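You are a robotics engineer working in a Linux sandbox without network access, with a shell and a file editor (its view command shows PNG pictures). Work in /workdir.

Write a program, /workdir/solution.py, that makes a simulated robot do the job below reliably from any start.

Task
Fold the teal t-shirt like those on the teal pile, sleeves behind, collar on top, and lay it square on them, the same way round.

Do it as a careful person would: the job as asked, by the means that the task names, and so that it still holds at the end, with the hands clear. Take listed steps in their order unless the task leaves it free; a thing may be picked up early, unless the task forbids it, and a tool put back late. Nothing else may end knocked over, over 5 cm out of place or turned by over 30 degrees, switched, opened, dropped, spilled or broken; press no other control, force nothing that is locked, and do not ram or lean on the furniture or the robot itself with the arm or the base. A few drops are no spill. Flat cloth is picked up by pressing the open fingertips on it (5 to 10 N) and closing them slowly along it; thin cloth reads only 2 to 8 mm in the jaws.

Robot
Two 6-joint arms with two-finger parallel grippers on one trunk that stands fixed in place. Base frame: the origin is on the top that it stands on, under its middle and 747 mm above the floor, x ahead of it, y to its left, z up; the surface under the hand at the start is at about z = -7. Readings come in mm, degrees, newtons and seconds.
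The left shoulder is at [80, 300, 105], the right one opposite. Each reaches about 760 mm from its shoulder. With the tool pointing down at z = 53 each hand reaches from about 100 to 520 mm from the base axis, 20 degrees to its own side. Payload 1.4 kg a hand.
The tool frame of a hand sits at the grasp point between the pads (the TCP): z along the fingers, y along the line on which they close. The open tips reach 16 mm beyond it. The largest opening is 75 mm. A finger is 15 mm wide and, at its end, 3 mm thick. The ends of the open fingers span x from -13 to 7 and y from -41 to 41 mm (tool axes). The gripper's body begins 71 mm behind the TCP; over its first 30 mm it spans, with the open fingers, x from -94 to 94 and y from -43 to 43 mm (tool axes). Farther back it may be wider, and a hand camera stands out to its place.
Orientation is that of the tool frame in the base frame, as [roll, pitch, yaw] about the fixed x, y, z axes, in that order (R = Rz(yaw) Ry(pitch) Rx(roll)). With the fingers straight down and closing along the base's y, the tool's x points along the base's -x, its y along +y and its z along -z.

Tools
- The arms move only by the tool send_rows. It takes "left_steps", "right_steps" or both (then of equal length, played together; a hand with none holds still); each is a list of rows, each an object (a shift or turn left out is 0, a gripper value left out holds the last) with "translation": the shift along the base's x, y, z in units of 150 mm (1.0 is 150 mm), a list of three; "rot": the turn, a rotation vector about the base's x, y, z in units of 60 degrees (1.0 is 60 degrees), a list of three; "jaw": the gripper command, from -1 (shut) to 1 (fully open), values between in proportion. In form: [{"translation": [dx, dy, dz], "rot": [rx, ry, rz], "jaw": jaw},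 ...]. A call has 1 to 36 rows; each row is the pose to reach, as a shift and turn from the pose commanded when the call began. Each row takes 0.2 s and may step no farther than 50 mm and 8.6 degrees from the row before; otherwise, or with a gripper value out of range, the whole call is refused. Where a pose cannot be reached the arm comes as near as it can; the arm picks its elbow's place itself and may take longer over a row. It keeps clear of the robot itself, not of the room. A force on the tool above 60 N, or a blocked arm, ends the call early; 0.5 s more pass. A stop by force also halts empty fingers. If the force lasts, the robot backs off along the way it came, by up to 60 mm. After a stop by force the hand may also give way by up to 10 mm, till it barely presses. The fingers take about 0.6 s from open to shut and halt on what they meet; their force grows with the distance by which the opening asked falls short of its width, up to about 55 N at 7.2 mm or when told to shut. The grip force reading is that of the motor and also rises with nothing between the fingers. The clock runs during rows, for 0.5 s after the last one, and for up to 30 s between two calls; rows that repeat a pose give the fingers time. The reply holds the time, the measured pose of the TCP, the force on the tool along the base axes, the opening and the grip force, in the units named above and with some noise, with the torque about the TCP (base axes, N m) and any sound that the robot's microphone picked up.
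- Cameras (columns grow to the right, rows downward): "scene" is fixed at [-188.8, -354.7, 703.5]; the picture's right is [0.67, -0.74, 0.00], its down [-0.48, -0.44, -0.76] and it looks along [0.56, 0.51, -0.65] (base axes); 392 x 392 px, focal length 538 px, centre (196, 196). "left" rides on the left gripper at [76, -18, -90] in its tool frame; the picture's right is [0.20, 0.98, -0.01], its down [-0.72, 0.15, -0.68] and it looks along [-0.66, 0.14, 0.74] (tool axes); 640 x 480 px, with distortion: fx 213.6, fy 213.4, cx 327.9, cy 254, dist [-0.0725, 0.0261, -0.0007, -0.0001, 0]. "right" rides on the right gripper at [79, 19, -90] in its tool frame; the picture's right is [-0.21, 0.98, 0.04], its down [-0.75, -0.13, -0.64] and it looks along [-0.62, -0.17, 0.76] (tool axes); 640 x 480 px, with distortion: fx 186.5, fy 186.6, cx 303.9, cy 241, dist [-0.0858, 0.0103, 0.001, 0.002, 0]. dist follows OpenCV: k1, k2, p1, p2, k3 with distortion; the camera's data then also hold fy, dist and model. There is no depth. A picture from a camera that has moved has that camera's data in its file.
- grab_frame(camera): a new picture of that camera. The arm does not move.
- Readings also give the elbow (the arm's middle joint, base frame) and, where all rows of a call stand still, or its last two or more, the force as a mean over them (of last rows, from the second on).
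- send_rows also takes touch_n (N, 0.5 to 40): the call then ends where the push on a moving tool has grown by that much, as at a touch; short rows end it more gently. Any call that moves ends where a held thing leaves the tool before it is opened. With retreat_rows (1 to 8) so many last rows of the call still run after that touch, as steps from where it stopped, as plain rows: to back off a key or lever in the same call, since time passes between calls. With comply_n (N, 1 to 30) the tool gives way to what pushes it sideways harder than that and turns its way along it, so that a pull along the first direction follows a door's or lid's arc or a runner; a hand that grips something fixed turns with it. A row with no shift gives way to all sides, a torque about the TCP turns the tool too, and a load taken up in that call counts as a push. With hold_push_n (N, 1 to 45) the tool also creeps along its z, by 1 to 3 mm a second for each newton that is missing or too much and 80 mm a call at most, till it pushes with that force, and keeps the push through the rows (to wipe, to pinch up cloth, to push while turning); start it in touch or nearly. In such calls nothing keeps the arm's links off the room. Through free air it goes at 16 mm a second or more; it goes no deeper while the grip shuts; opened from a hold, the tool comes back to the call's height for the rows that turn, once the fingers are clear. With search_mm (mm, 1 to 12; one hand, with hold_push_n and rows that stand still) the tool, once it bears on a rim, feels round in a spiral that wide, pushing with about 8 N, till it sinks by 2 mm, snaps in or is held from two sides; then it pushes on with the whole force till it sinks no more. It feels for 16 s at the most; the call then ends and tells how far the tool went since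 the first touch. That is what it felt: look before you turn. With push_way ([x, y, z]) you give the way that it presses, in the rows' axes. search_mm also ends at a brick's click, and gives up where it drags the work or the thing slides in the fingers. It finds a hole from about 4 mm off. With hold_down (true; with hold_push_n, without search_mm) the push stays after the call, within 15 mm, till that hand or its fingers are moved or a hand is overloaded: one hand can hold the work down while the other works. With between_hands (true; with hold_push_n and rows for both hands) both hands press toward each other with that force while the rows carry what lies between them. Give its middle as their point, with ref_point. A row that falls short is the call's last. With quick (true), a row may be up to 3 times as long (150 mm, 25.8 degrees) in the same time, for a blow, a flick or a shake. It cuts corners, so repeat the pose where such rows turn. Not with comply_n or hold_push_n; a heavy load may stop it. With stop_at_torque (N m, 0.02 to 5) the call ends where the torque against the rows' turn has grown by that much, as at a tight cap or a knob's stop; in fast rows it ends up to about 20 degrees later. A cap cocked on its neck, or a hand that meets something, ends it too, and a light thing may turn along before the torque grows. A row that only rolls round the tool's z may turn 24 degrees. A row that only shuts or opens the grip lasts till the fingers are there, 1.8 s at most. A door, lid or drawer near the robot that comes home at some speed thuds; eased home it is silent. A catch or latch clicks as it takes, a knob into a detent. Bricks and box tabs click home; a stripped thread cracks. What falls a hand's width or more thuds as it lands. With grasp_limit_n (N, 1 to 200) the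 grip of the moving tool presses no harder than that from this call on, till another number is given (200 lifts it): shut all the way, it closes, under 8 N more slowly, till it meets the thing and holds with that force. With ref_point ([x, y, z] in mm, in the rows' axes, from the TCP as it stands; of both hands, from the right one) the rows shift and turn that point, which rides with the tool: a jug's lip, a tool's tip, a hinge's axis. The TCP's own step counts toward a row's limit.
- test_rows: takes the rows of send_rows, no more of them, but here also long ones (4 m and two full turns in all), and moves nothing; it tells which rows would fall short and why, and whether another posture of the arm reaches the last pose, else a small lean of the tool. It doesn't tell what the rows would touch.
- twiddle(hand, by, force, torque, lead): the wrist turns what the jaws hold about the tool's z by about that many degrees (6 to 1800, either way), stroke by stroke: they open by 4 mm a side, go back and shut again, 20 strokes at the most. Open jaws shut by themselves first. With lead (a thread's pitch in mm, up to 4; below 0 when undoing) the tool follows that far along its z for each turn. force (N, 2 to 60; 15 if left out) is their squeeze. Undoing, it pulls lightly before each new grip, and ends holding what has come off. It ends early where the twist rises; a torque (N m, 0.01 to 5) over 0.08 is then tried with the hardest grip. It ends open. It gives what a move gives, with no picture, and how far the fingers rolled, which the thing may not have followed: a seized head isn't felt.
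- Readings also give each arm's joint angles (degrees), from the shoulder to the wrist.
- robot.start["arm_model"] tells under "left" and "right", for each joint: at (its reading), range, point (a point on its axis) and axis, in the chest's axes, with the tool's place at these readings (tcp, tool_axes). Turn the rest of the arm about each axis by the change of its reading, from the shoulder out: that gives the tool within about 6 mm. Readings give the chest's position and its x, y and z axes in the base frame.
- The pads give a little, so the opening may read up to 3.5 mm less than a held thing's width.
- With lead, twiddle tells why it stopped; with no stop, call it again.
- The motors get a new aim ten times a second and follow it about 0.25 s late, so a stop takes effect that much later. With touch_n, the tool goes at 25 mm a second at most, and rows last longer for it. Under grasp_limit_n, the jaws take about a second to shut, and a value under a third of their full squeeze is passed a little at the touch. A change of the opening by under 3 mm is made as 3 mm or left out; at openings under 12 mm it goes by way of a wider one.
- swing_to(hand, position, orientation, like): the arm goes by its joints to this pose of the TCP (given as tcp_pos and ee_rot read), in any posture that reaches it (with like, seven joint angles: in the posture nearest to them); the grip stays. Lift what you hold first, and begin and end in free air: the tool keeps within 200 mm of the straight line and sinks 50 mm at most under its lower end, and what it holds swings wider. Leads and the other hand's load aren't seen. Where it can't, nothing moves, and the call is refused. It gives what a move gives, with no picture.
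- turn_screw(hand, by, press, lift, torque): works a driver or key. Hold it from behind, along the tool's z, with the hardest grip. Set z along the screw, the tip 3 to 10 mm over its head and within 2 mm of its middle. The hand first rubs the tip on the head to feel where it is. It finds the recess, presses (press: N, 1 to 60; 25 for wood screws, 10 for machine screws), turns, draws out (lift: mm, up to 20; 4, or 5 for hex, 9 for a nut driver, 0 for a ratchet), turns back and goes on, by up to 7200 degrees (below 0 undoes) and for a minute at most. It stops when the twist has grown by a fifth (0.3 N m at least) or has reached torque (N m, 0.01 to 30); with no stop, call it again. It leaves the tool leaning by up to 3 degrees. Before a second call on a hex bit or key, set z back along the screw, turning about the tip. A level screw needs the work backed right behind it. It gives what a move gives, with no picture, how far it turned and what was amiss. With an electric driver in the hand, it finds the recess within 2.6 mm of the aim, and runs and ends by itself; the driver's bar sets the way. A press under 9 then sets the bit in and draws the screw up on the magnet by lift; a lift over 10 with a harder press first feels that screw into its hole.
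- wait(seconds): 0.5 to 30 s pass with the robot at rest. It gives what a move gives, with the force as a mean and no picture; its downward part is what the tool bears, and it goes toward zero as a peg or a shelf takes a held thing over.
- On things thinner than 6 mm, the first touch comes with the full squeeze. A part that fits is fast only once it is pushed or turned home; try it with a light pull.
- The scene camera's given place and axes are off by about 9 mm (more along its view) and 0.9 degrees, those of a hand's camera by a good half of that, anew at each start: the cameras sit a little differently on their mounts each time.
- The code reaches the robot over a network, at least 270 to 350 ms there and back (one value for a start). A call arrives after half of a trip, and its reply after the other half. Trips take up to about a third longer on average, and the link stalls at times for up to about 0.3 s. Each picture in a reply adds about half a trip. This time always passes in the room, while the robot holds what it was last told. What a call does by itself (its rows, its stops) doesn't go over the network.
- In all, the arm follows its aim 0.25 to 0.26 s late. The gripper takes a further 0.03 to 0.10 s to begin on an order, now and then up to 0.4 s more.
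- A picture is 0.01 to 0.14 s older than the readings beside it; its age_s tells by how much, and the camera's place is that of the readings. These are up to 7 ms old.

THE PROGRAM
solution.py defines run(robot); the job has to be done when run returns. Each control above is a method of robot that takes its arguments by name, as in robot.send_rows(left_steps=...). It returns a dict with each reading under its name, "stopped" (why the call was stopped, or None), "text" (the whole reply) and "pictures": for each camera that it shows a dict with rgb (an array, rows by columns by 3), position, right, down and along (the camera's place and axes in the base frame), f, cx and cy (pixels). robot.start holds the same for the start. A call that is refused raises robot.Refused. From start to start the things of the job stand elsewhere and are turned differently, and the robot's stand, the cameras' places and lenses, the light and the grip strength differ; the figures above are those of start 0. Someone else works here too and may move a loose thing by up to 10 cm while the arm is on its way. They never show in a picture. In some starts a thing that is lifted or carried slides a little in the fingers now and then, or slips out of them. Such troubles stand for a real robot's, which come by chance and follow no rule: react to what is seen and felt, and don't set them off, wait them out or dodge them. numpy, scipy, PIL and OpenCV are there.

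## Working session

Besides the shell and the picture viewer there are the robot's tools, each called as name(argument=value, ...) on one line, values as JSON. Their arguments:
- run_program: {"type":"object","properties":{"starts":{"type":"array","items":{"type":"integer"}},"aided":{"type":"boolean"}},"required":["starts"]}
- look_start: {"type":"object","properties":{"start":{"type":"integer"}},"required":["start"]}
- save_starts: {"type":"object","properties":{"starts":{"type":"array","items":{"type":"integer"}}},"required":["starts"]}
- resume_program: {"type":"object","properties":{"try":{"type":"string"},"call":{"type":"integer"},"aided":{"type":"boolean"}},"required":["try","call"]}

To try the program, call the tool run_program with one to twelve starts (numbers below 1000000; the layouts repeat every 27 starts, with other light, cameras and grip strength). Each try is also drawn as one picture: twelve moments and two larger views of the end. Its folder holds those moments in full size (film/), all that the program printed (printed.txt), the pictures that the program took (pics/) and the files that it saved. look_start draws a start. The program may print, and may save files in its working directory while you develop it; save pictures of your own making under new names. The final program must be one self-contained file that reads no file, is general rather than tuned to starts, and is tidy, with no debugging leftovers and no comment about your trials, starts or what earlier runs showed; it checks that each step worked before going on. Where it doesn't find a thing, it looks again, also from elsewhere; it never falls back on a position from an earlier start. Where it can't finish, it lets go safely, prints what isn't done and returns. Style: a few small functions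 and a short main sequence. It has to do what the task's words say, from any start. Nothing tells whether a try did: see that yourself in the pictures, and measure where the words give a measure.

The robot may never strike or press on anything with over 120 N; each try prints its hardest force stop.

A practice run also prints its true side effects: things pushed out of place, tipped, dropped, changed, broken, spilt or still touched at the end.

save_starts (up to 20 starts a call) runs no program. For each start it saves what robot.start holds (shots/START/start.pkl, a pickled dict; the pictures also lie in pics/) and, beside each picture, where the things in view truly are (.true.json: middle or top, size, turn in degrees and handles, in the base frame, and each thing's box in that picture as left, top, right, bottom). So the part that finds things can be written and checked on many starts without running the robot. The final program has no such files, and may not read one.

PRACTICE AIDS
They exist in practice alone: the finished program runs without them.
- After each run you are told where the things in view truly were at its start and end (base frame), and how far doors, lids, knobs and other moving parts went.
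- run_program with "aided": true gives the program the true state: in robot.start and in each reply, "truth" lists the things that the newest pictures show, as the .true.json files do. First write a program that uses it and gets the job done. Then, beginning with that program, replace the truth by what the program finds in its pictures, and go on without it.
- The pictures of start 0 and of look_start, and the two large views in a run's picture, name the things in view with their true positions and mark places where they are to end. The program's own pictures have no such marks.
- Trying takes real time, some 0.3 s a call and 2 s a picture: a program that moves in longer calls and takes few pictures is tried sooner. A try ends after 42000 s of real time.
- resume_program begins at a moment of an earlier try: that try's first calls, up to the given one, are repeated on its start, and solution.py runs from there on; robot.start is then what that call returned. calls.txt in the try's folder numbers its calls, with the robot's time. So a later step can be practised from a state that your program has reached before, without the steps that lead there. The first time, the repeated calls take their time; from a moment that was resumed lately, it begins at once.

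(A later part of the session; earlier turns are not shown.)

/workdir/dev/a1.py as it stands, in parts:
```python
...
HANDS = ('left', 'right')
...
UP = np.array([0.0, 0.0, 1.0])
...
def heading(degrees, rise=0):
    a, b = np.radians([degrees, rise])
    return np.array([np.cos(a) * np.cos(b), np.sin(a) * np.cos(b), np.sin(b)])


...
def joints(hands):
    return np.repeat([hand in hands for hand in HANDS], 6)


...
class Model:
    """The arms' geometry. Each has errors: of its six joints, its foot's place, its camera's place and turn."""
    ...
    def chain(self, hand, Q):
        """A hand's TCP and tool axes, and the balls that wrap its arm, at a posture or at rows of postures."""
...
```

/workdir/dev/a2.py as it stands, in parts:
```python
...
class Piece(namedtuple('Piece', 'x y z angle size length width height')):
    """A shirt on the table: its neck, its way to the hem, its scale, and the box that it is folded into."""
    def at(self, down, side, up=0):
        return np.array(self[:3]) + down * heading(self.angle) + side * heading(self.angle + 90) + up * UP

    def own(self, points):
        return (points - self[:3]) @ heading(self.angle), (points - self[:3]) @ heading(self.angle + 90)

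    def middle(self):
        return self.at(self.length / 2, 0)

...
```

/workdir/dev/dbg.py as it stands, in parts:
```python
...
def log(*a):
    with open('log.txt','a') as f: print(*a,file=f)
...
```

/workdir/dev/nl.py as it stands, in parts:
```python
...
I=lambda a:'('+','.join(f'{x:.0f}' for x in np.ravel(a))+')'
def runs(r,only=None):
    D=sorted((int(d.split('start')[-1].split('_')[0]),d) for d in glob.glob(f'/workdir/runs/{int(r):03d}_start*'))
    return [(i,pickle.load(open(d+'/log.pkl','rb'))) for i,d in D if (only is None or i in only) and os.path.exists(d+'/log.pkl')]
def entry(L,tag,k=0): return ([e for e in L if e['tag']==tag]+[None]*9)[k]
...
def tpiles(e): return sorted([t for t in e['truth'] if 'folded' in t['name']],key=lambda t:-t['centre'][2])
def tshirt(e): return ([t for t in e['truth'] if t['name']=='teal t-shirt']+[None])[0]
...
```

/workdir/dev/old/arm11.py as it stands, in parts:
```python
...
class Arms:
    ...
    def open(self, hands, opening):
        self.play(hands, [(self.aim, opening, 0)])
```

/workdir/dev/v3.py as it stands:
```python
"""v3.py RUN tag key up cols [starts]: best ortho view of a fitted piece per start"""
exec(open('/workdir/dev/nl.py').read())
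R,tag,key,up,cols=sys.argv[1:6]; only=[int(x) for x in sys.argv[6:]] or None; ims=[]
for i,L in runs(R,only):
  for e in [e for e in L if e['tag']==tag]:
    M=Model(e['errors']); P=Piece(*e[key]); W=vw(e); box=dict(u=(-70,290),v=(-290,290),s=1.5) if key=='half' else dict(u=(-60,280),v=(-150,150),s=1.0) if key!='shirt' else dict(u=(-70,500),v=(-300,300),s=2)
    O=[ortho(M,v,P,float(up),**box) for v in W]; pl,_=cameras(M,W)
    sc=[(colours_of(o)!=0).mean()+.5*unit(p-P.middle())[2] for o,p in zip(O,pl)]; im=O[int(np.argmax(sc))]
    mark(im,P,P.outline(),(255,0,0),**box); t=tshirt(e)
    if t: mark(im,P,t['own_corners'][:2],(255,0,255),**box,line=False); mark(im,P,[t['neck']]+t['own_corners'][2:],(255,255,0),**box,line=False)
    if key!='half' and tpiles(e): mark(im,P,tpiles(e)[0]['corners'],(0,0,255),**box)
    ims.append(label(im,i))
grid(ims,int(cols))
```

View /workdir/dev/m.png

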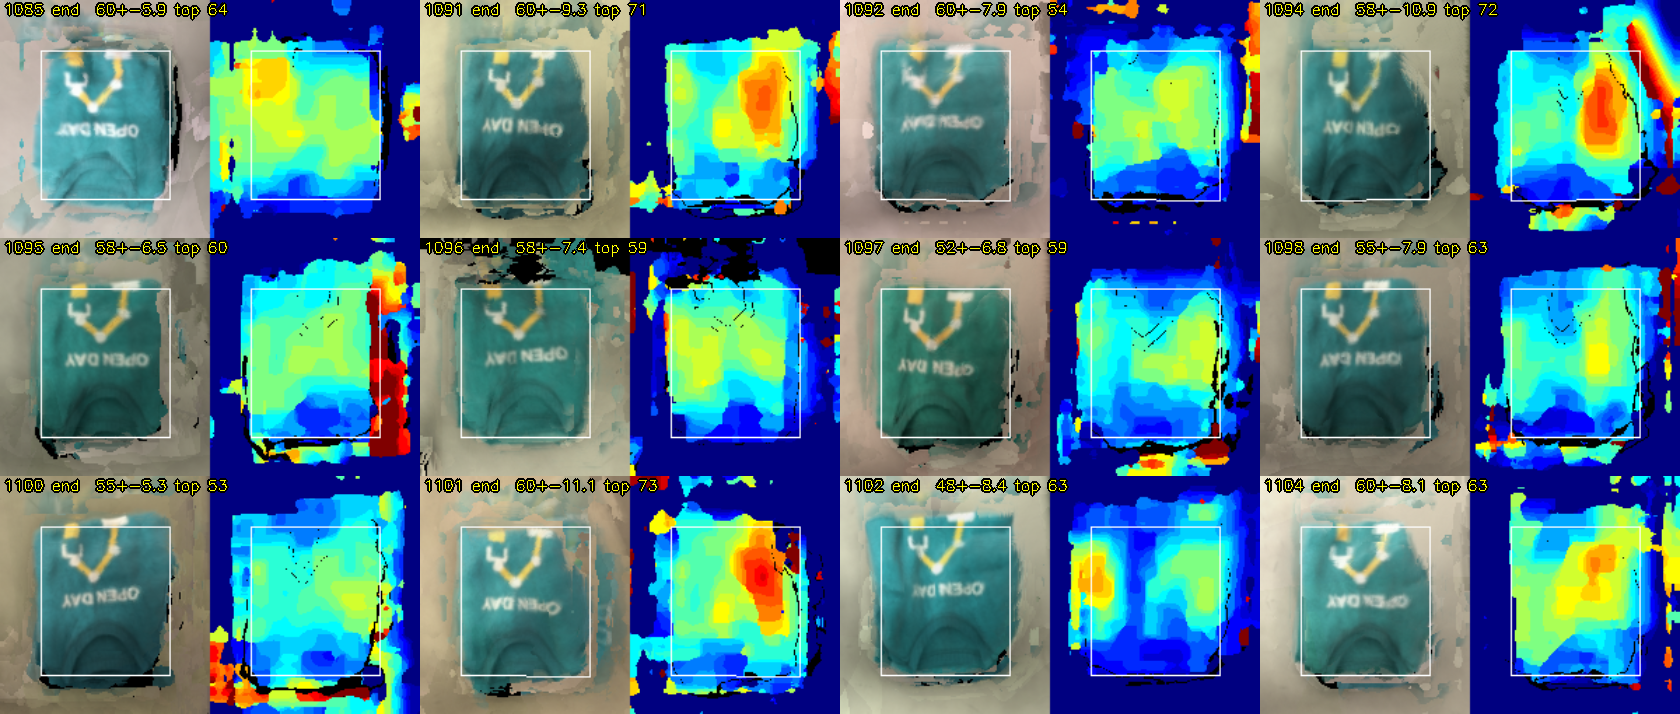

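View /workdir/runs/022_start1101/film.png

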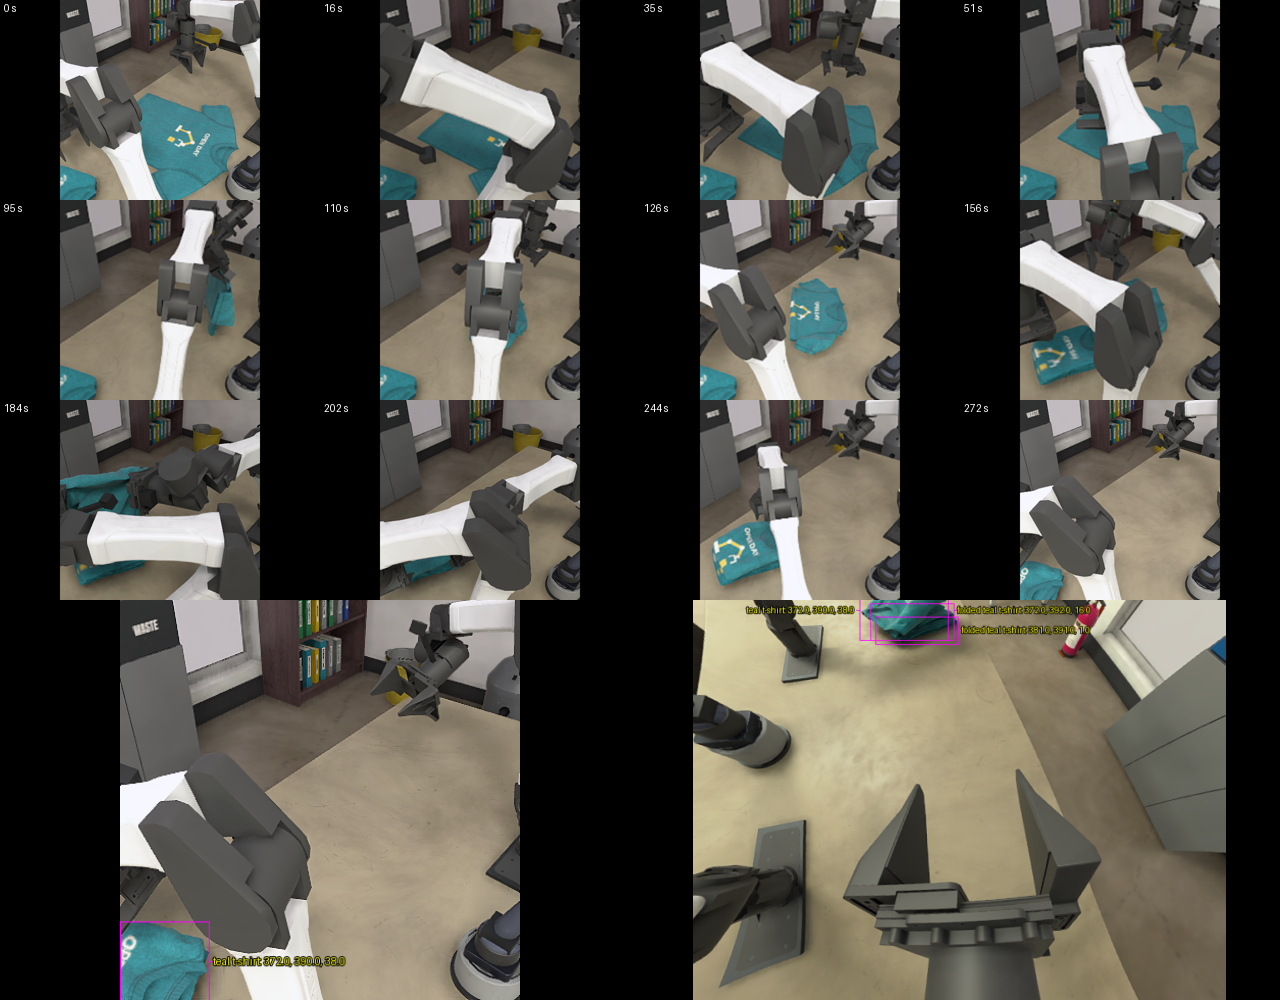

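```bash
cd /workdir/dev && export OMP_NUM_THREADS=1 && cat v4.py v7.py; diff <(sed -n '/^def by_waist/,/^def laying/p' old/a3_021.py) <(sed -n '/^def by_waist/,/^def laying/p' a3.py); grep -h "^V *=" old/a3_021.py;  python3 v3.py 22 half half 8 4
```

```text
"""v4.py RUN cols cams tags starts: raw pictures, cropped round the teal shirt"""
exec(open('/workdir/dev/nl.py').read())
R,cols,cams,tags=sys.argv[1:5]; ims=[]; S=int(os.environ.get('S',300))
def aimed(p,c,half):
    A=np.array([p['right'],p['down'],p['along']]); w=np.array(c)-p['position']; d=np.linalg.norm(w); w/=d; r=unit(np.cross(w,UP)); dn=np.cross(w,r)
    g=np.linspace(-half,half,S); P=(d*w+g[None,:,None]*r+g[:,None,None]*dn).reshape(-1,3)@A.T
    px=cv2.projectPoints(P,np.zeros(3),np.zeros(3),*lens(p))[0].reshape(S,S,2).astype(np.float32); px[(unit(P)[:,2]<.35).reshape(S,S)]=-9
    return cv2.remap(p['rgb'],px[...,0],px[...,1],cv2.INTER_CUBIC)
for i,L in runs(R,[int(x) for x in sys.argv[5:]] or None):
    for e in L:
        if e['tag'] in tags.split(',') and tshirt(e):
            for c,Q,p in e['views']:
                if c in cams.split(','): ims.append(label(aimed(p,tshirt(e)['centre'],float(os.environ.get('H',200))),f"{i} {e['tag']} {c[0]}"))
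grid(ims,int(cols))
"""v7.py RUN cols tags which(0 collar,1 fold) starts: hand camera view aimed at the pile"""
exec(open('/workdir/dev/v4.py').read().split('for i,L')[0].replace('R,cols,cams,tags','R,cols,tags,which'))
for i,L in runs(R,[int(x) for x in sys.argv[5:]] or None):
    side=int(entry(L,'plan')['side'][0]); N=Piece(*entry(L,'near')['near']); cam=HANDS[::-side][int(which)]
    for e in L:
        if e['tag'] in tags.split(','):
            for c,Q,p in e['views']:
                if c==cam:
                    A=Model(e['errors']).chain(c,Q)[1]; z=A[:,2]
                    ims.append(label(aimed(p,N.at(30+150*int(which),side*30,50),float(os.environ.get('H',110))),f"{i} {e['tag']} {c[0]} lean {np.degrees(np.arctan2(-side*z@heading(N.angle+90),-z[2])):.0f}"))
grid(ims,int(cols))
1,3c1,3
< def by_waist(shirt, fold, back, up, taut=8):
<     """Goals for hands that hold the shirt's two sides at the half fold, so far back toward the collar and up."""
<     return {hand: Goal(shirt.at(fold - back, side * (140 * shirt.size + taut), up), heading(shirt.angle), 0.2 * side)
---
> def by_waist(shirt, down, up, taut=8):
>     """Goals for hands that hold the shirt's two sides, so far down from its neck and up from the table."""
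>     return {hand: Goal(shirt.at(down, side * (140 * shirt.size + taut), up), heading(shirt.angle), 0.2 * side)
7c7
< def by_ridge(piece, side, out, up, lean=0, more=0):
---
> def by_ridge(piece, side, out, up, lean=0, skew=0):
9c9
<     ends = [(V['uc'] - V['t2'] * (up > 0), out, -0.3), (piece.length - V['uf'] + V['t2'] * (up > 0), out + more, 0.22)][::-side]
---
>     ends = [(V['uc'] - V['t2'] * (up > 0), out, -0.3), (piece.length - V['uf'] + V['t2'] * (up > 0), out + skew, 0.22)][::-side]
14,15c14,15
< def tilted(*stations):
<     """The stations with each hand tilted away from its arm's foot all along, if it has to reach far at the first."""
---
> def tilted(*legs):
>     """The way with each hand tilted away from its arm's foot all along, if it has to reach far at the start."""
17,20c17,20
<     for hand, (place, line, tilt, _) in stations[0][0].items():
<         way = place - foot(hand)
<         tilts[hand] = np.interp(np.hypot(*way[:2]), (470, 640), (tilt, 0.72 * np.sign(np.cross(line, UP) @ way)))
<     return [[{hand: goals[hand]._replace(tilt=tilts[hand]) for hand in HANDS} for goals in part] for part in stations]
---
>     for hand, (place, line, tilt, _) in legs[0][0].items():
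>         out = place - foot(hand)
>         tilts[hand] = np.interp(np.hypot(*out[:2]), (470, 640), (tilt, 0.72 * np.sign(np.cross(line, UP) @ out)))
>     return [[{hand: goals[hand]._replace(tilt=tilts[hand]) for hand in HANDS} for goals in leg] for leg in legs]
24,30c24,30
<     """The stations of the half fold: pinch, lift, lay, leave."""
<     fold, H, drag = half.length - 3, V['H'], V['drag']
<     drape = (217, 205), (146, 160), (78, 100), (42, 50), (20, 16)
<     return tilted([by_waist(shirt, fold, 0, 0, 0)],
<                   [by_waist(shirt, fold, 5, 35, 4), by_waist(shirt, fold, 60, H), by_waist(half, fold, 225 + drag, H)],
<                   [by_waist(half, fold, back + drag * up / 200, up) for back, up in drape] + [by_waist(half, fold, 17, 9, 4)],
<                   [by_waist(half, fold, -10, 22, 4), by_waist(half, fold, -14, 110, 4)])
---
>     """The way of the half fold: pinch the waist, lift, drape with the hem half underneath, leave."""
>     fold = half.length - 3
>     drape = [(217 + V['drag'], 205), (146 + 0.8 * V['drag'], 160), (78 + V['drag'] / 2, 100), (42 + V['drag'] / 4, 50), (22, 16)]
>     return tilted([by_waist(shirt, fold, 0, 0)],
>                   [by_waist(shirt, fold - 5, 35, 4), by_waist(shirt, fold - 60, 240), by_waist(half, fold - 225 - V['drag'], 240)],
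>                   [by_waist(half, fold - back, up) for back, up in drape] + [by_waist(half, fold - 17, 9, 4)],
>                   [by_waist(half, fold + 10, 22, 4), by_waist(half, fold + 14, 110, 4)])
V = dict(drag=25, H=240, gap1=40, gap2=46, F2=10.5, t2=0, uc=32, uf=22, ridge=92, loop=12, over=30, z0=310, lean=35, dc=13, df=21, longer=6, pin=20, pat=9, patgap=30, spin=0.95)
```

View /workdir/dev/m.png

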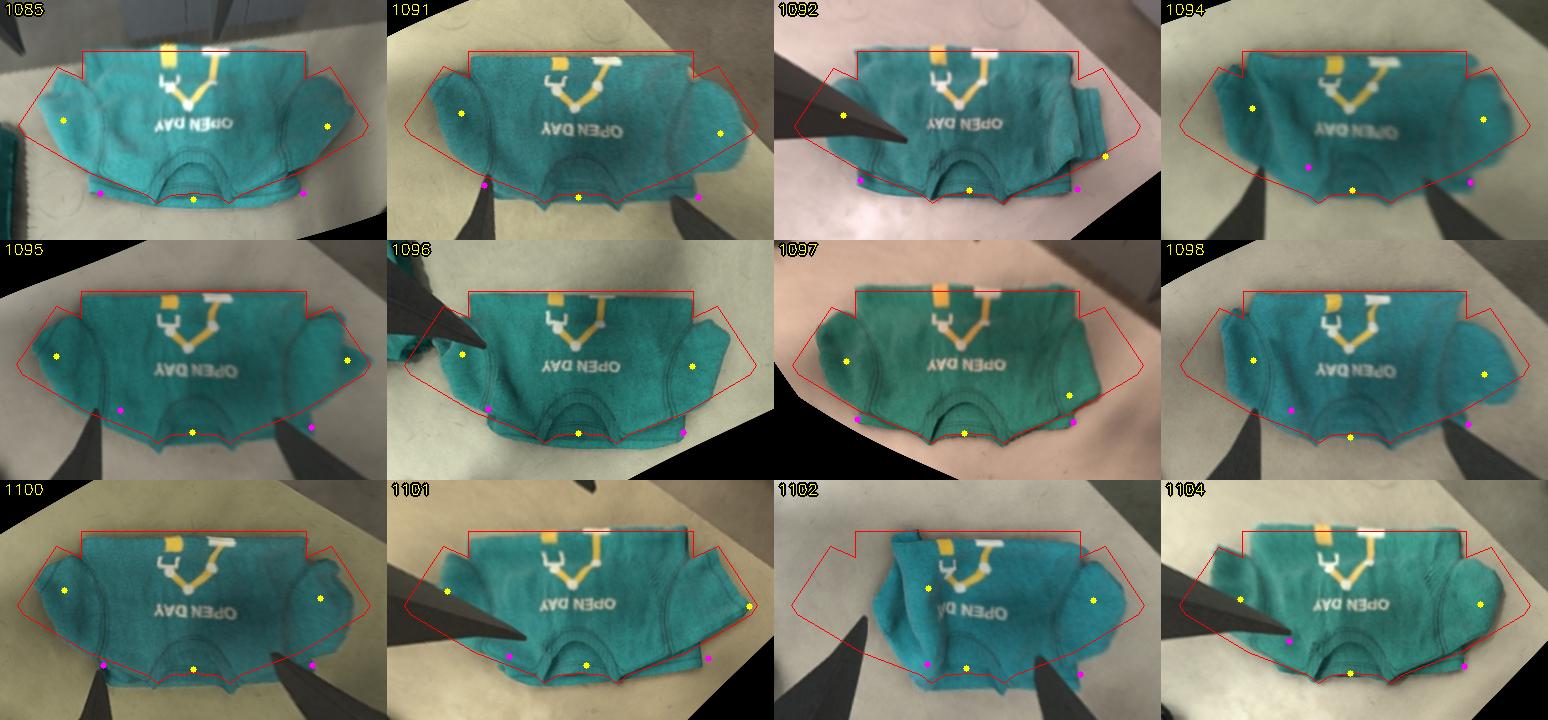

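```bash
cd /workdir/dev && export OMP_NUM_THREADS=1 && S=260 H=170 python3 v4.py 22 6 left,right end,back 1094 1101 && cp m.png m2.png && S=330 H=230 python3 v4.py 22 4 scene hang; cat ../runs/022_start1102/log.txt | cut -c1-220
```

```text
variant 22 None
plan 210 shirt (107,10,-5,10,1,440,600,2) pile (219,434,-5,-3,1,212,184,34) near (352,76,-5,80,1,212,184,34) half (280,-207,-5,42,1,214,600,10) side (1) sure (98)
hover 239 like (89)
shut 331 93.2 | l (289,187,-2) err (-0,-1,1) Fz 8.7 gap 3.2 | r (340,-91,-2) err (-2,-0,0) Fz 7.9 gap 3.4 | slant -0.1 -0.5 roll (112,107)
up 598 101.6 | l (151,-122,235) err (10,-2,-0) Fz -3.8 gap 3.1 | r (352,-344,235) err (-6,3,-2) Fz -4.6 gap 3.1 | slant 14.3 44.7 roll (112,10)
down 912 111.0 | l (327,31,4) err (3,-15,10) Fz 3.7 gap 3.0 | r (521,-185,4) err (-5,7,9) Fz -2.1 gap 3.0 | slant 0.4 4.6 roll (-1,58)
half 986 half (274,-206,-5,52,1,214,600,14) sure (93)
hover 993 like (98)
near 1058 near (363,68,-5,86,1,212,184,32) sure (96)
hover 1069 like (70)
shut 1294 184.4 | l (319,3,-2) err (12,-10,2) Fz 13.8 gap 8.8 | r (223,-122,-2) err (13,1,5) Fz 18.2 gap 4.2 | slant 3.7 2.5 roll (-80,-6)
hang 1802 193.4 | l (300,268,338) err (-4,-3,-10) Fz 4.4 gap 7.7 | r (290,112,339) err (-0,3,1) Fz -6.2 gap 3.8 | slant -56.4 49.0 roll (-94,-38)
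over 2134 199.0 | l (383,263,274) err (1,2,-6) Fz -4.4 gap 7.7 | r (373,107,274) err (2,-0,7) Fz -4.6 gap 3.8 | slant 57.0 43.0 roll (-90,-40)
over 2377 202.4 | l (490,255,170) err (-2,2,8) Fz -0.1 gap 7.6 | r (479,99,171) err (0,-0,-4) Fz -4.0 gap 3.8 | slant 56.8 36.2 roll (-88,-46)
low 2656 206.7 | l (339,266,81) err (3,-2,8) Fz 1.7 gap 7.2 | r (329,109,81) err (-1,-2,-11) Fz -0.6 gap 3.8 | slant 34.3 32.0 roll (-89,-32)
laid 2806 209.0 | l (289,270,44) err (4,0,4) Fz 2.0 gap 7.2 | r (287,112,44) err (2,1,8) Fz 2.0 gap 3.8 | slant 32.8 33.0 roll (-90,-28)
loose 2969 212.9 | l (244,272,123) err (-3,2,-3) Fz -3.6 gap 27.2 | r (242,115,124) err (2,10,5) Fz -2.5 gap 26.8 | slant 37.7 29.2 roll (-87,-20)
end 3512 stack (378,86,-5,93,1,214,184,53) sure (96)
back 3740 stack (258,380,-5,7,1,214,184,45) sure (92)
back 3860 stack (233,439,-5,2,1,214,184,44) sure (92)
```

View /workdir/dev/m2.png

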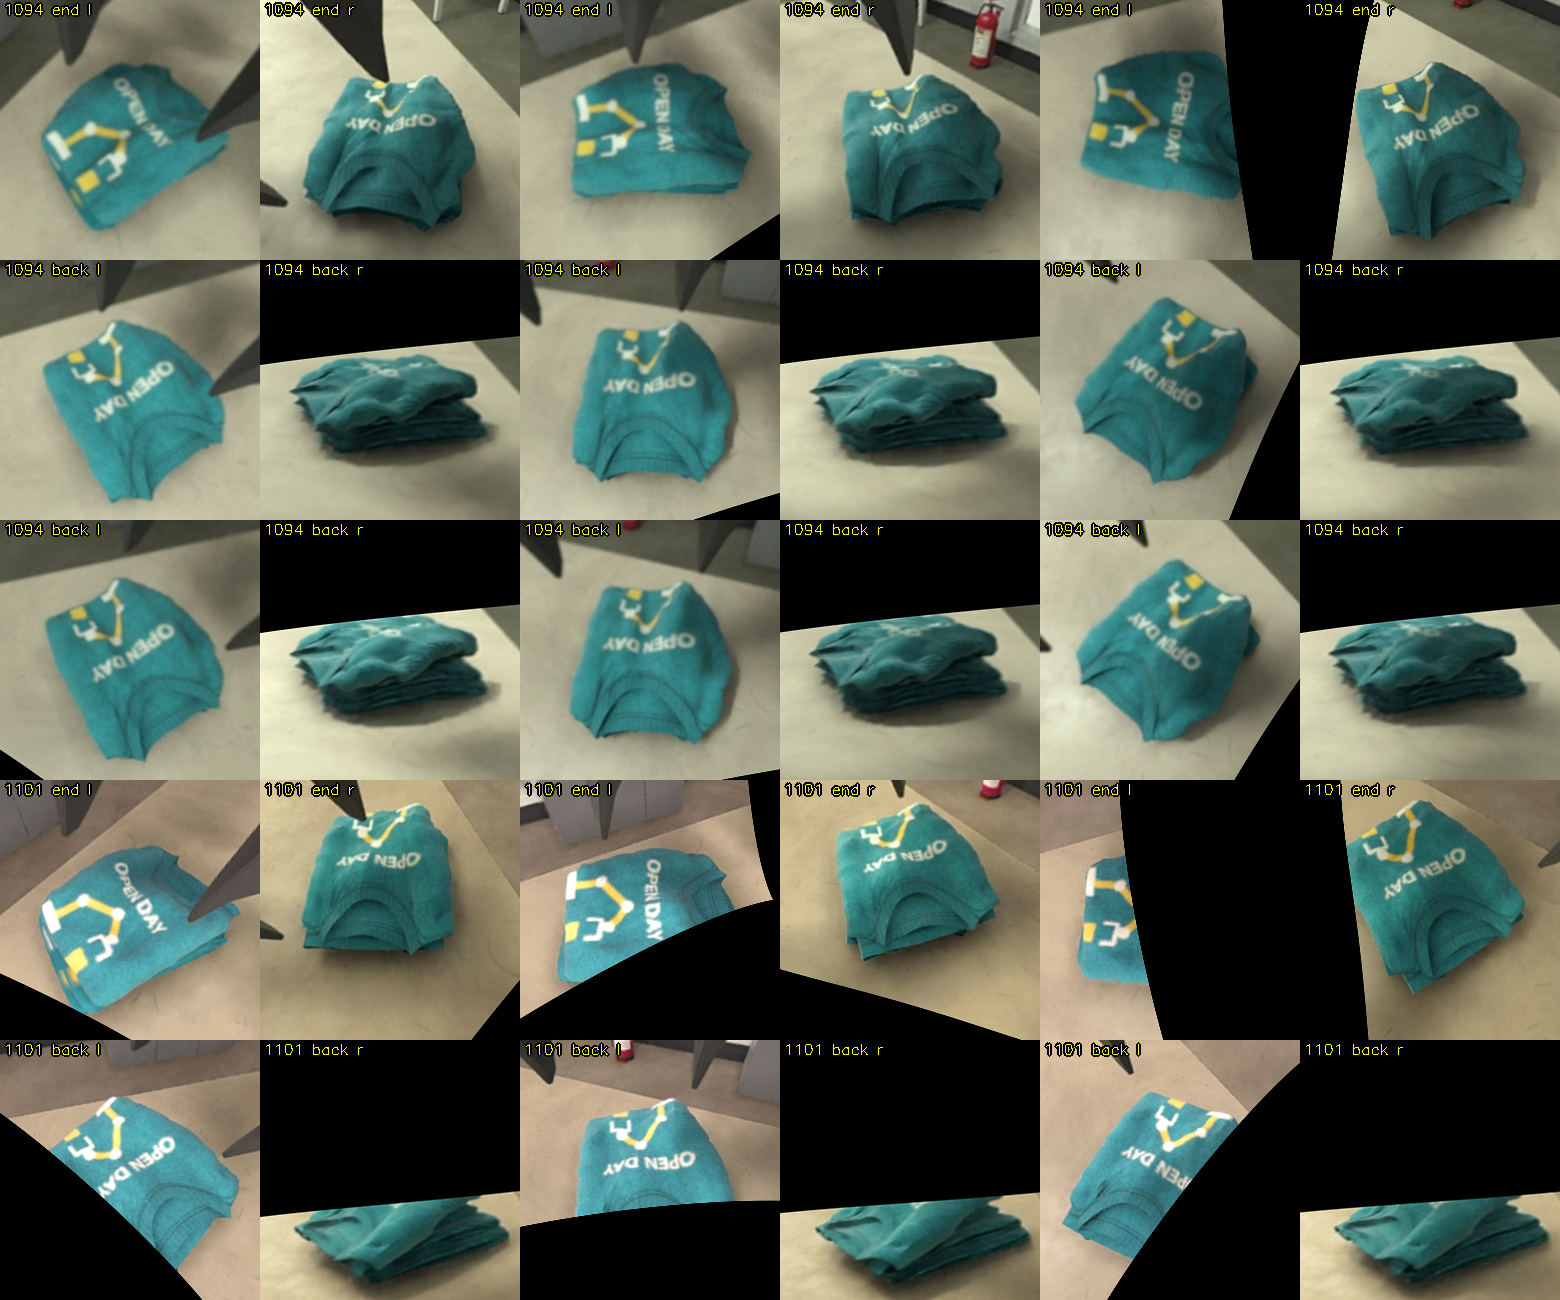

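View /workdir/dev/m.png

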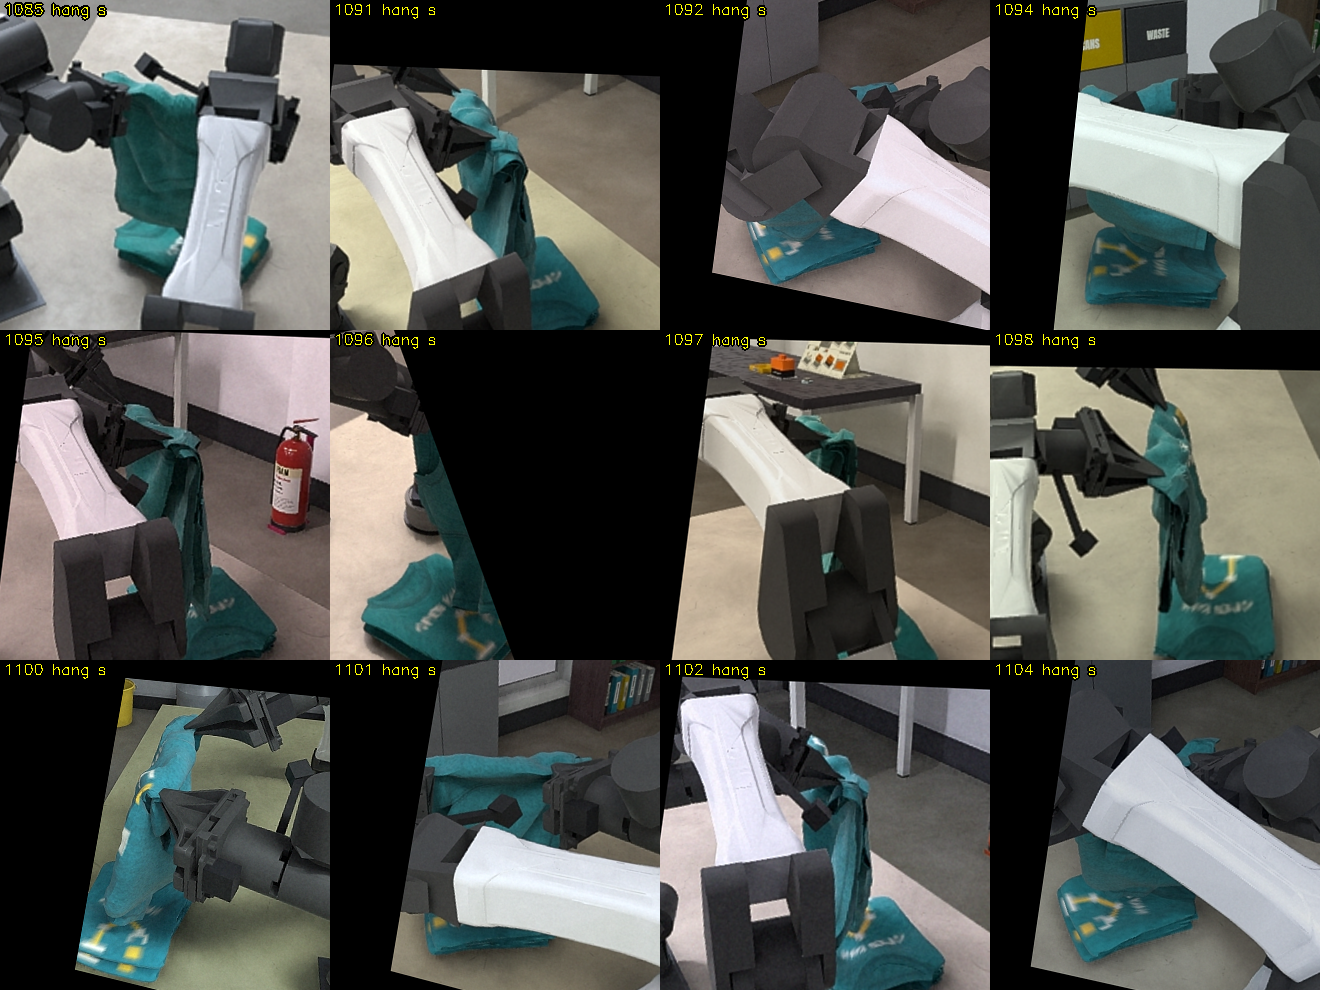

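```bash
cd /workdir/dev && export OMP_NUM_THREADS=1 && cat > t48.py <<'E'
"""sleeve tips (near, far) in the pile's frame at each stage"""
exec(open('/workdir/dev/nl.py').read())
for R in sys.argv[1:]:
  for i,L in runs(R):
    p=entry(L,'plan'); n=entry(L,'near')
    if not n: continue
    side=int(p['side'][0]); N=Piece(*n['near']); H=Piece(*entry(L,'half')['half']); s=f'{i}'
    for tag,P in (('half',H),('hang',N),('loose',N),('end',N)):
        e=entry(L,tag); t=e and tshirt(e)
        if t:
            c=np.array(t['own_corners'][2:]); u,v=P.own(c); s+=f' | {tag} '+(' '.join(I(x) for x in np.c_[u,v*side,c[:,2]-P.z][::side]) if tag!='end' else '')+f" top {t['top_z']-P.z:.0f}"
    print(s)
print({k:v for k,v in t.items()}); print(tpiles(e)[0]); print(tpiles(L[0])[0])
E
python3 t48.py 22; which gcc cc g++ clang; python3 -c "import numba" 2>&1 | tail -1
```

```text
1085 | half (102,201,2) (111,-195,2) top 30 | hang (78,92,203) (95,9,38) top 357 | loose (71,-48,59) (74,10,29) top 89 | end  top 64
1091 | half (121,179,2) (90,-210,1) top 32 | hang (91,78,201) (72,6,48) top 357 | loose (97,-51,65) (86,-6,35) top 90 | end  top 71
1092 | half (117,187,-4) (56,-207,-3) top 36 | hang (104,80,208) (114,20,41) top 362 | loose (106,-57,44) (102,20,34) top 69 | end  top 54
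1094 | half (128,154,-1) (112,-193,-1) top 25 | hang (91,70,207) (91,-2,61) top 361 | loose (103,-31,62) (88,-6,32) top 91 | end  top 72
1095 | half (116,205,2) (110,-231,2) top 26 | hang (91,80,201) (59,15,44) top 352 | loose (99,-48,50) (95,7,38) top 79 | end  top 60
1096 | half (119,177,-1) (101,-168,-1) top 27 | hang (80,115,219) (109,9,39) top 346 | loose (106,-51,49) (115,12,37) top 76 | end  top 59
1097 | half (109,182,-1) (57,-153,3) top 20 | hang (78,78,209) (63,21,57) top 367 | loose (94,-52,46) (106,-9,33) top 72 | end  top 59
1098 | half (110,152,2) (89,-194,2) top 37 | hang (81,74,211) (83,42,52) top 362 | loose (89,-41,51) (107,26,37) top 77 | end  top 63
1100 | half (125,194,-1) (113,-191,-1) top 24 | hang (89,77,197) (112,16,47) top 355 | loose (98,-61,42) (106,0,30) top 68 | end  top 53
1101 | half (124,200,-3) (101,-252,1) top 25 | hang (101,77,208) (113,-1,42) top 353 | loose (103,-55,62) (95,-1,31) top 93 | end  top 73
1102 | half (128,59,-1) (110,-188,-1) top 36 | hang (131,57,303) (121,13,42) top 353 | loose (167,27,40) (129,-14,31) top 76 | end  top 63
1104 | half (112,171,3) (104,-189,-3) top 22 | hang (92,75,217) (49,21,45) top 358 | loose (105,-25,54) (78,7,25) top 78 | end  top 63
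{'name': 'teal t-shirt', 'centre': [388.0, 184.0, 33.0], 'corners': [[328.0, 296.0, 35.0], [295.0, 87.0, 26.0], [465.0, 76.0, 23.0], [470.0, 267.0, 34.0]], 'top_z': 58.0, 'own_corners': [[354.0, 96.0, 21.0], [313.0, 127.0, 31.0], [419.0, 173.0, 38.0], [378.0, 150.0, 20.0]], 'lies_open': 0.26, 'neck': [374.0, 74.0, 28.0]}
{'name': 'folded teal t-shirt', 'centre': [379.0, 175.0, 13.0], 'corners': [[336.0, 301.0, 14.0], [271.0, 111.0, 5.0], [447.0, 70.0, 4.0], [468.0, 270.0, 8.0]], 'top_z': 26.0}
{'name': 'folded teal t-shirt', 'centre': [406.0, 356.0, 21.0], 'corners': [[508.0, 445.0, 22.0], [304.0, 435.0, 26.0], [333.0, 251.0, 28.0], [529.0, 307.0, 23.0]], 'top_z': 31.0}
ModuleNotFoundError: No module named 'numba'which: no gcc in (/usr/local/sbin:/usr/local/bin:/usr/sbin:/usr/bin:/sbin:/bin)
which: no cc in (/usr/local/sbin:/usr/local/bin:/usr/sbin:/usr/bin:/sbin:/bin)
which: no g++ in (/usr/local/sbin:/usr/local/bin:/usr/sbin:/usr/bin:/sbin:/bin)
which: no clang in (/usr/local/sbin:/usr/local/bin:/usr/sbin:/usr/bin:/sbin:/bin)
```

```bash
cd /workdir/dev && export OMP_NUM_THREADS=1 && cat > t49.py <<'E'
"""half fold: hem corners and sleeve tips when hanging, in the planned half's frame"""
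exec(open('/workdir/dev/nl.py').read())
for R in sys.argv[1:]:
  for i,L in runs(R):
    p=entry(L,'plan'); h=entry(L,'half')
    if not h: continue
    S=Piece(*p['shirt']); P=Piece(*p['half']); H=Piece(*h['half']); s=f'{i} move {I(np.r_[S.own(P.at(0,0)),P.angle-S.angle])}'.ljust(25)
    t=tshirt(entry(L,'up'))
    if t: c=np.array(t['own_corners']); s+=' up '+' '.join(I(x) for x in np.c_[P.own(c)[0]+39,P.own(c)[1],c[:,2]-P.z][:3]).ljust(45)
    t=tshirt(h); c=np.array(t['own_corners'][:2]); s+=' hem '+' '.join(I(x) for x in np.c_[H.own(c)]).ljust(20)+' off '+I(np.r_[P.own(H.at(0,0)),H.angle-P.angle]).ljust(14)
    T=[l for l in open(glob.glob(f'/workdir/runs/{int(R):03d}_start{i}')[0]+'/log.txt') if l[:2] in('sh','up','do')][:3]
    print(s,*[l.split('roll')[1].strip() for l in T],T[1].split('slant')[1].split('roll')[0])
E
python3 t49.py 21 22; S=300 H=260 python3 v4.py 22 6 left,right,scene up 1091 1092 1094 1098 1102 1104
```

```text
Traceback (most recent call last):
  File "/workdir/dev/t49.py", line 12, in <module>
    print(s,*[l.split('roll')[1].strip() for l in T],T[1].split('slant')[1].split('roll')[0])
              ~~~~~~~~~~~~~~~^^^
IndexError: list index out of range
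```

View /workdir/dev/m.png

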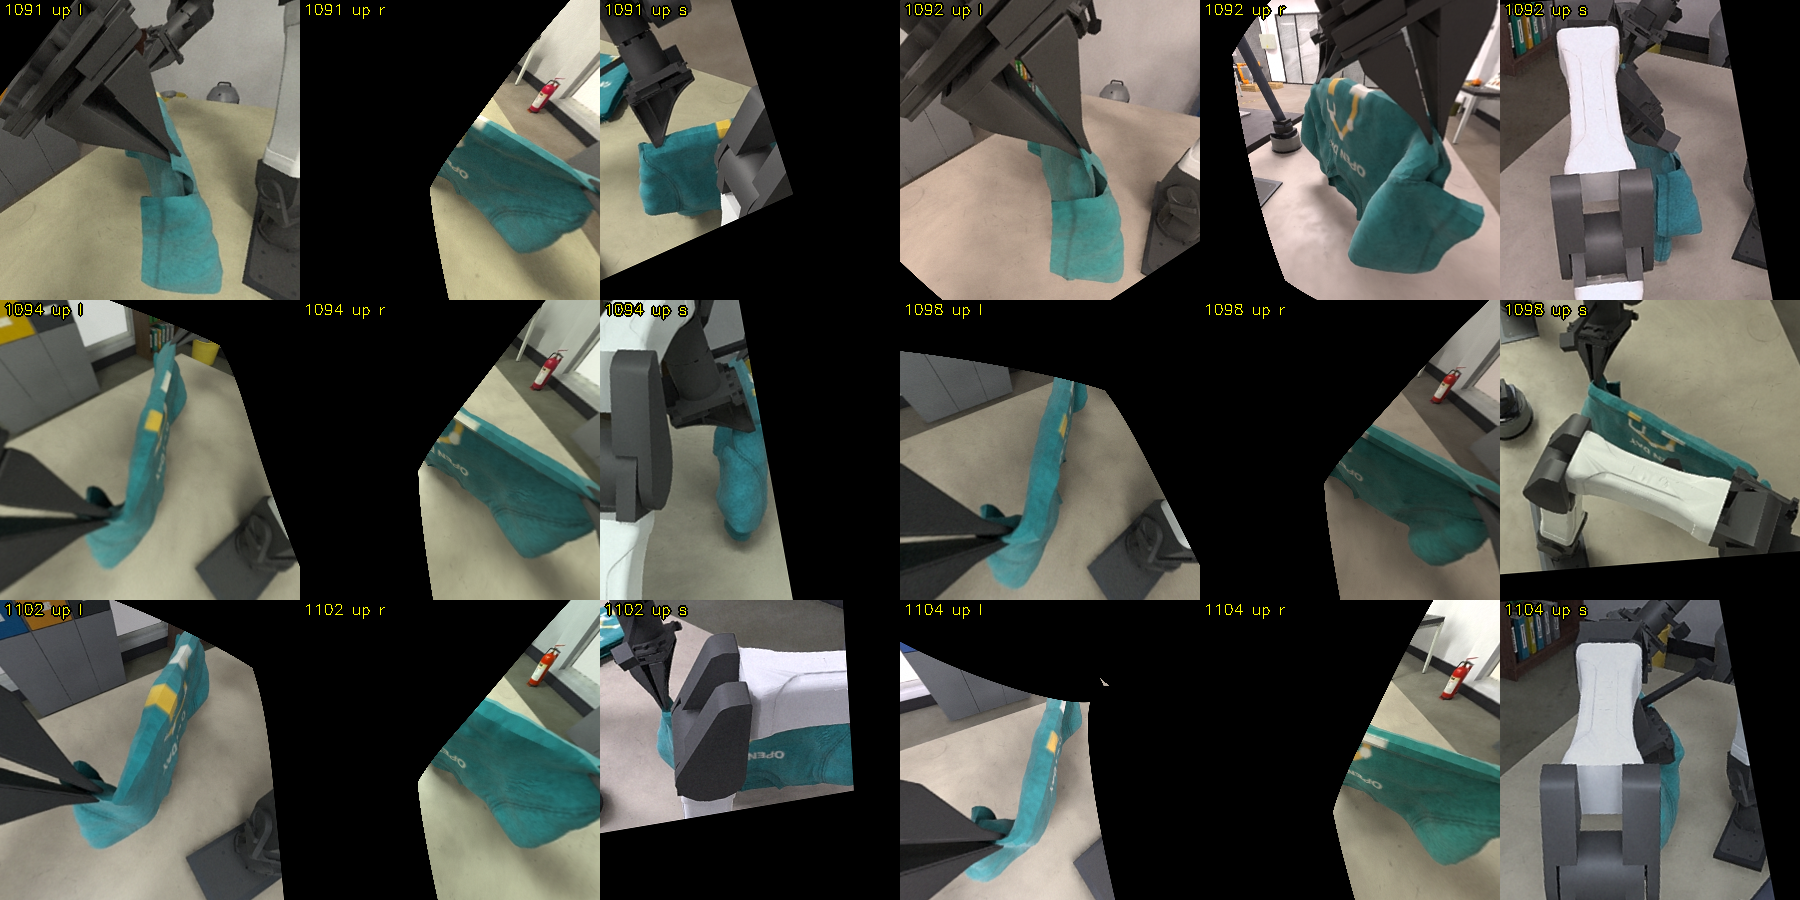

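```bash
cd /workdir/dev && export OMP_NUM_THREADS=1 && python3 t49.py 22; cat > t50.py <<'E'
exec(open('/workdir/dev/nl.py').read())
for R in (21,22):
  for i,L in runs(R):
    p=entry(L,'plan'); e=entry(L,'up')
    if not e: continue
    M=Model(p['errors']); P=Piece(*p['half']); Q=e['views'][0][1]; F=np.array([heading(P.angle),heading(P.angle+90),UP]); H=Piece(*entry(L,'half')['half'])
    print(i,I([*P.middle()[:2],P.angle]),I(H.own(np.array(tshirt(entry(L,'half'))['own_corners'][:2]))[1]),*[f"| {I(Q[joints([h])])} y {I(100*F@(A:=M.chain(h,Q)[1])[:,1]*np.sign(F[0]@A[:,1]))} z {I(100*F@A[:,2])}" for h in HANDS])
E
python3 t50.py
```

```text
1085 move (230,-34,-5)    up (9,-161,26) (28,134,31) (15,199,117)          hem (0,-165) (-0,141)    off (20,18,-7)     (68,-2) (66,5) (111,-40)  22.4 -11.6 
1091 move (185,-100,39)   up (53,-161,42) (17,143,18) (32,180,113)         hem (-5,-177) (12,145)   off (10,-16,3)     (-34,80) (30,8) (0,56)  -35.0 47.2 
1092 move (169,-140,39)   up (42,-163,32) (24,149,31) (27,173,104)         hem (6,-164) (20,161)    off (-2,-6,0)      (-42,-74) (27,-111) (-2,-113)  -34.3 25.0 
1094 move (114,-239,31)   up (45,-161,40) (41,72,33) (56,119,91)           hem (17,-174) (39,70)    off (5,5,2)        (112,102) (112,11) (111,58)  13.5 44.7 
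1095 move (172,-172,36)   up (36,-179,40) (18,141,12) (32,189,109)         hem (9,-177) (36,110)    off (10,-8,1)      (-41,97) (29,9) (-2,57)  -27.3 43.4 
1096 move (102,122,-16)   up (38,-149,2) (50,120,10) (28,172,82)           hem (3,-154) (37,138)    off (15,10,1)      (25,22) (38,16) (2,46)  -26.0 22.8 
1097 move (175,-164,30)   up (63,-153,43) (20,149,23) (18,185,97)          hem (17,-159) (21,166)   off (-4,-7,1)      (-51,103) (10,15) (-20,62)  -34.6 44.2 
1098 move (131,-268,37)   up (19,-165,51) (23,105,38) (44,145,93)          hem (15,-171) (35,94)    off (5,2,0)        (100,111) (112,10) (112,57)  10.7 45.0 
1100 move (167,-205,30)   up (43,-179,38) (20,138,9) (48,181,108)          hem (12,-178) (12,136)   off (4,-14,2)      (-60,112) (10,13) (-20,62)  -32.7 41.3 
1101 move (180,-170,32)   up (60,-181,32) (30,136,7) (49,180,107)          hem (24,-191) (26,107)   off (-0,10,-3)     (-34,92) (27,8) (-3,54)  -31.8 40.5 
1102 move (132,-244,32)   up (43,-168,34) (27,82,18) (73,116,97)           hem (-1,-169) (14,60)    off (-5,4,10)      (112,107) (112,10) (-1,58)  14.3 44.7 
1104 move (167,-197,43)   up (43,-160,38) (44,94,31) (52,137,111)          hem (11,-165) (48,98)    off (4,10,-2)      (107,104) (112,3) (111,51)  12.2 43.5 
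540 (375,-180,42) (-158,161) | (62,39,33,79,58,29) y (76,3,-64) z (-62,-23,-75) | (-44,11,85,84,32,8) y (55,-0,84) z (83,6,-55)
542 (375,-150,42) (-157,96) | (68,25,53,81,81,111) y (8,-97,22) z (-26,-24,-94) | (-38,8,88,83,35,11) y (57,-1,82) z (82,12,-57)
544 (375,-135,42) (-159,157) | (59,31,43,85,62,22) y (82,4,-58) z (-55,-22,-80) | (-32,9,83,84,40,18) y (66,-0,76) z (74,17,-65)
546 (360,-120,42) (-176,149) | (64,29,44,85,67,24) y (88,3,-48) z (-46,-23,-86) | (-34,3,88,83,44,13) y (69,1,73) z (72,16,-68)
550 (390,-135,42) (-155,168) | (59,32,42,85,60,24) y (80,4,-60) z (-58,-23,-78) | (-35,10,84,84,35,12) y (59,1,81) z (80,15,-59)
551 (375,-150,28) (-165,147) | (54,28,51,85,47,12) y (75,4,-66) z (-63,-29,-72) | (-44,-7,98,83,44,19) y (68,-3,74) z (73,17,-66)
552 (375,-120,42) (-167,152) | (62,32,38,86,65,27) y (85,3,-53) z (-51,-22,-83) | (-32,6,85,83,43,13) y (66,1,75) z (74,15,-65)
556 (405,-285,42) (-166,148) | (73,40,37,51,90,38) y (88,-0,-48) z (-34,-71,-61) | (-40,20,58,82,70,18) y (91,-1,41) z (40,-25,-88)
559 (375,-90,-42) (-159,157) | (16,9,72,83,70,61) y (91,-3,42) z (40,-22,-89) | (46,-16,90,84,73,6) y (95,-4,-32) z (-29,35,-89)
565 (360,-135,42) (-174,137) | (66,34,35,84,68,29) y (87,1,-49) z (-48,-24,-85) | (-37,5,87,83,39,7) y (63,1,78) z (77,12,-62)
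1085 (390,-105,-42) (-165,141) | (17,12,70,84,69,66) y (92,3,39) z (39,-21,-90) | (46,-20,93,82,79,5) y (98,-2,-20) z (-17,45,-88)
1091 (390,-150,42) (-177,145) | (59,38,32,86,56,30) y (79,3,-61) z (-59,-23,-77) | (-38,10,84,83,36,8) y (56,1,83) z (82,11,-56)
1092 (390,-135,42) (-164,161) | (59,38,30,86,60,27) y (80,3,-60) z (-58,-22,-78) | (-16,-5,85,82,62,-111) y (69,-57,44) z (56,5,-83)
1094 (390,-135,42) (-174,70) | (62,21,57,81,77,112) y (10,-97,24) z (-30,-25,-92) | (-35,11,82,85,38,11) y (62,-3,78) z (78,17,-61)
1095 (360,-120,42) (-177,110) | (64,28,45,85,68,29) y (88,4,-48) z (-46,-23,-86) | (-34,3,90,83,39,9) y (65,1,76) z (75,15,-64)
1096 (405,-285,42) (-154,138) | (74,39,40,49,92,38) y (89,1,-46) z (-32,-71,-63) | (-41,19,62,82,70,16) y (92,-2,40) z (39,-22,-90)
1097 (360,-150,28) (-159,166) | (60,27,49,84,55,10) y (79,4,-61) z (-58,-26,-77) | (-45,-9,101,84,40,15) y (63,-0,78) z (77,16,-62)
1098 (390,-135,42) (-171,94) | (61,20,60,81,74,112) y (19,-96,19) z (-35,-24,-90) | (-34,8,85,83,40,10) y (61,-1,79) z (78,15,-61)
1100 (330,-135,28) (-178,136) | (61,22,57,84,56,10) y (82,3,-57) z (-55,-25,-80) | (-50,-20,105,84,44,13) y (69,0,72) z (72,8,-69)
1101 (360,-135,42) (-191,107) | (62,31,43,84,63,27) y (83,4,-56) z (-54,-23,-81) | (-36,4,86,83,44,8) y (70,-0,71) z (70,15,-70)
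1102 (360,-135,42) (-169,60) | (69,21,56,81,83,112) y (2,-97,25) z (-25,-25,-94) | (-37,5,89,84,38,10) y (62,-1,78) z (78,14,-61)
1104 (360,-135,42) (-165,98) | (64,19,63,81,76,112) y (12,-97,21) z (-33,-24,-91) | (-38,3,89,84,39,3) y (65,1,76) z (76,13,-64)
```

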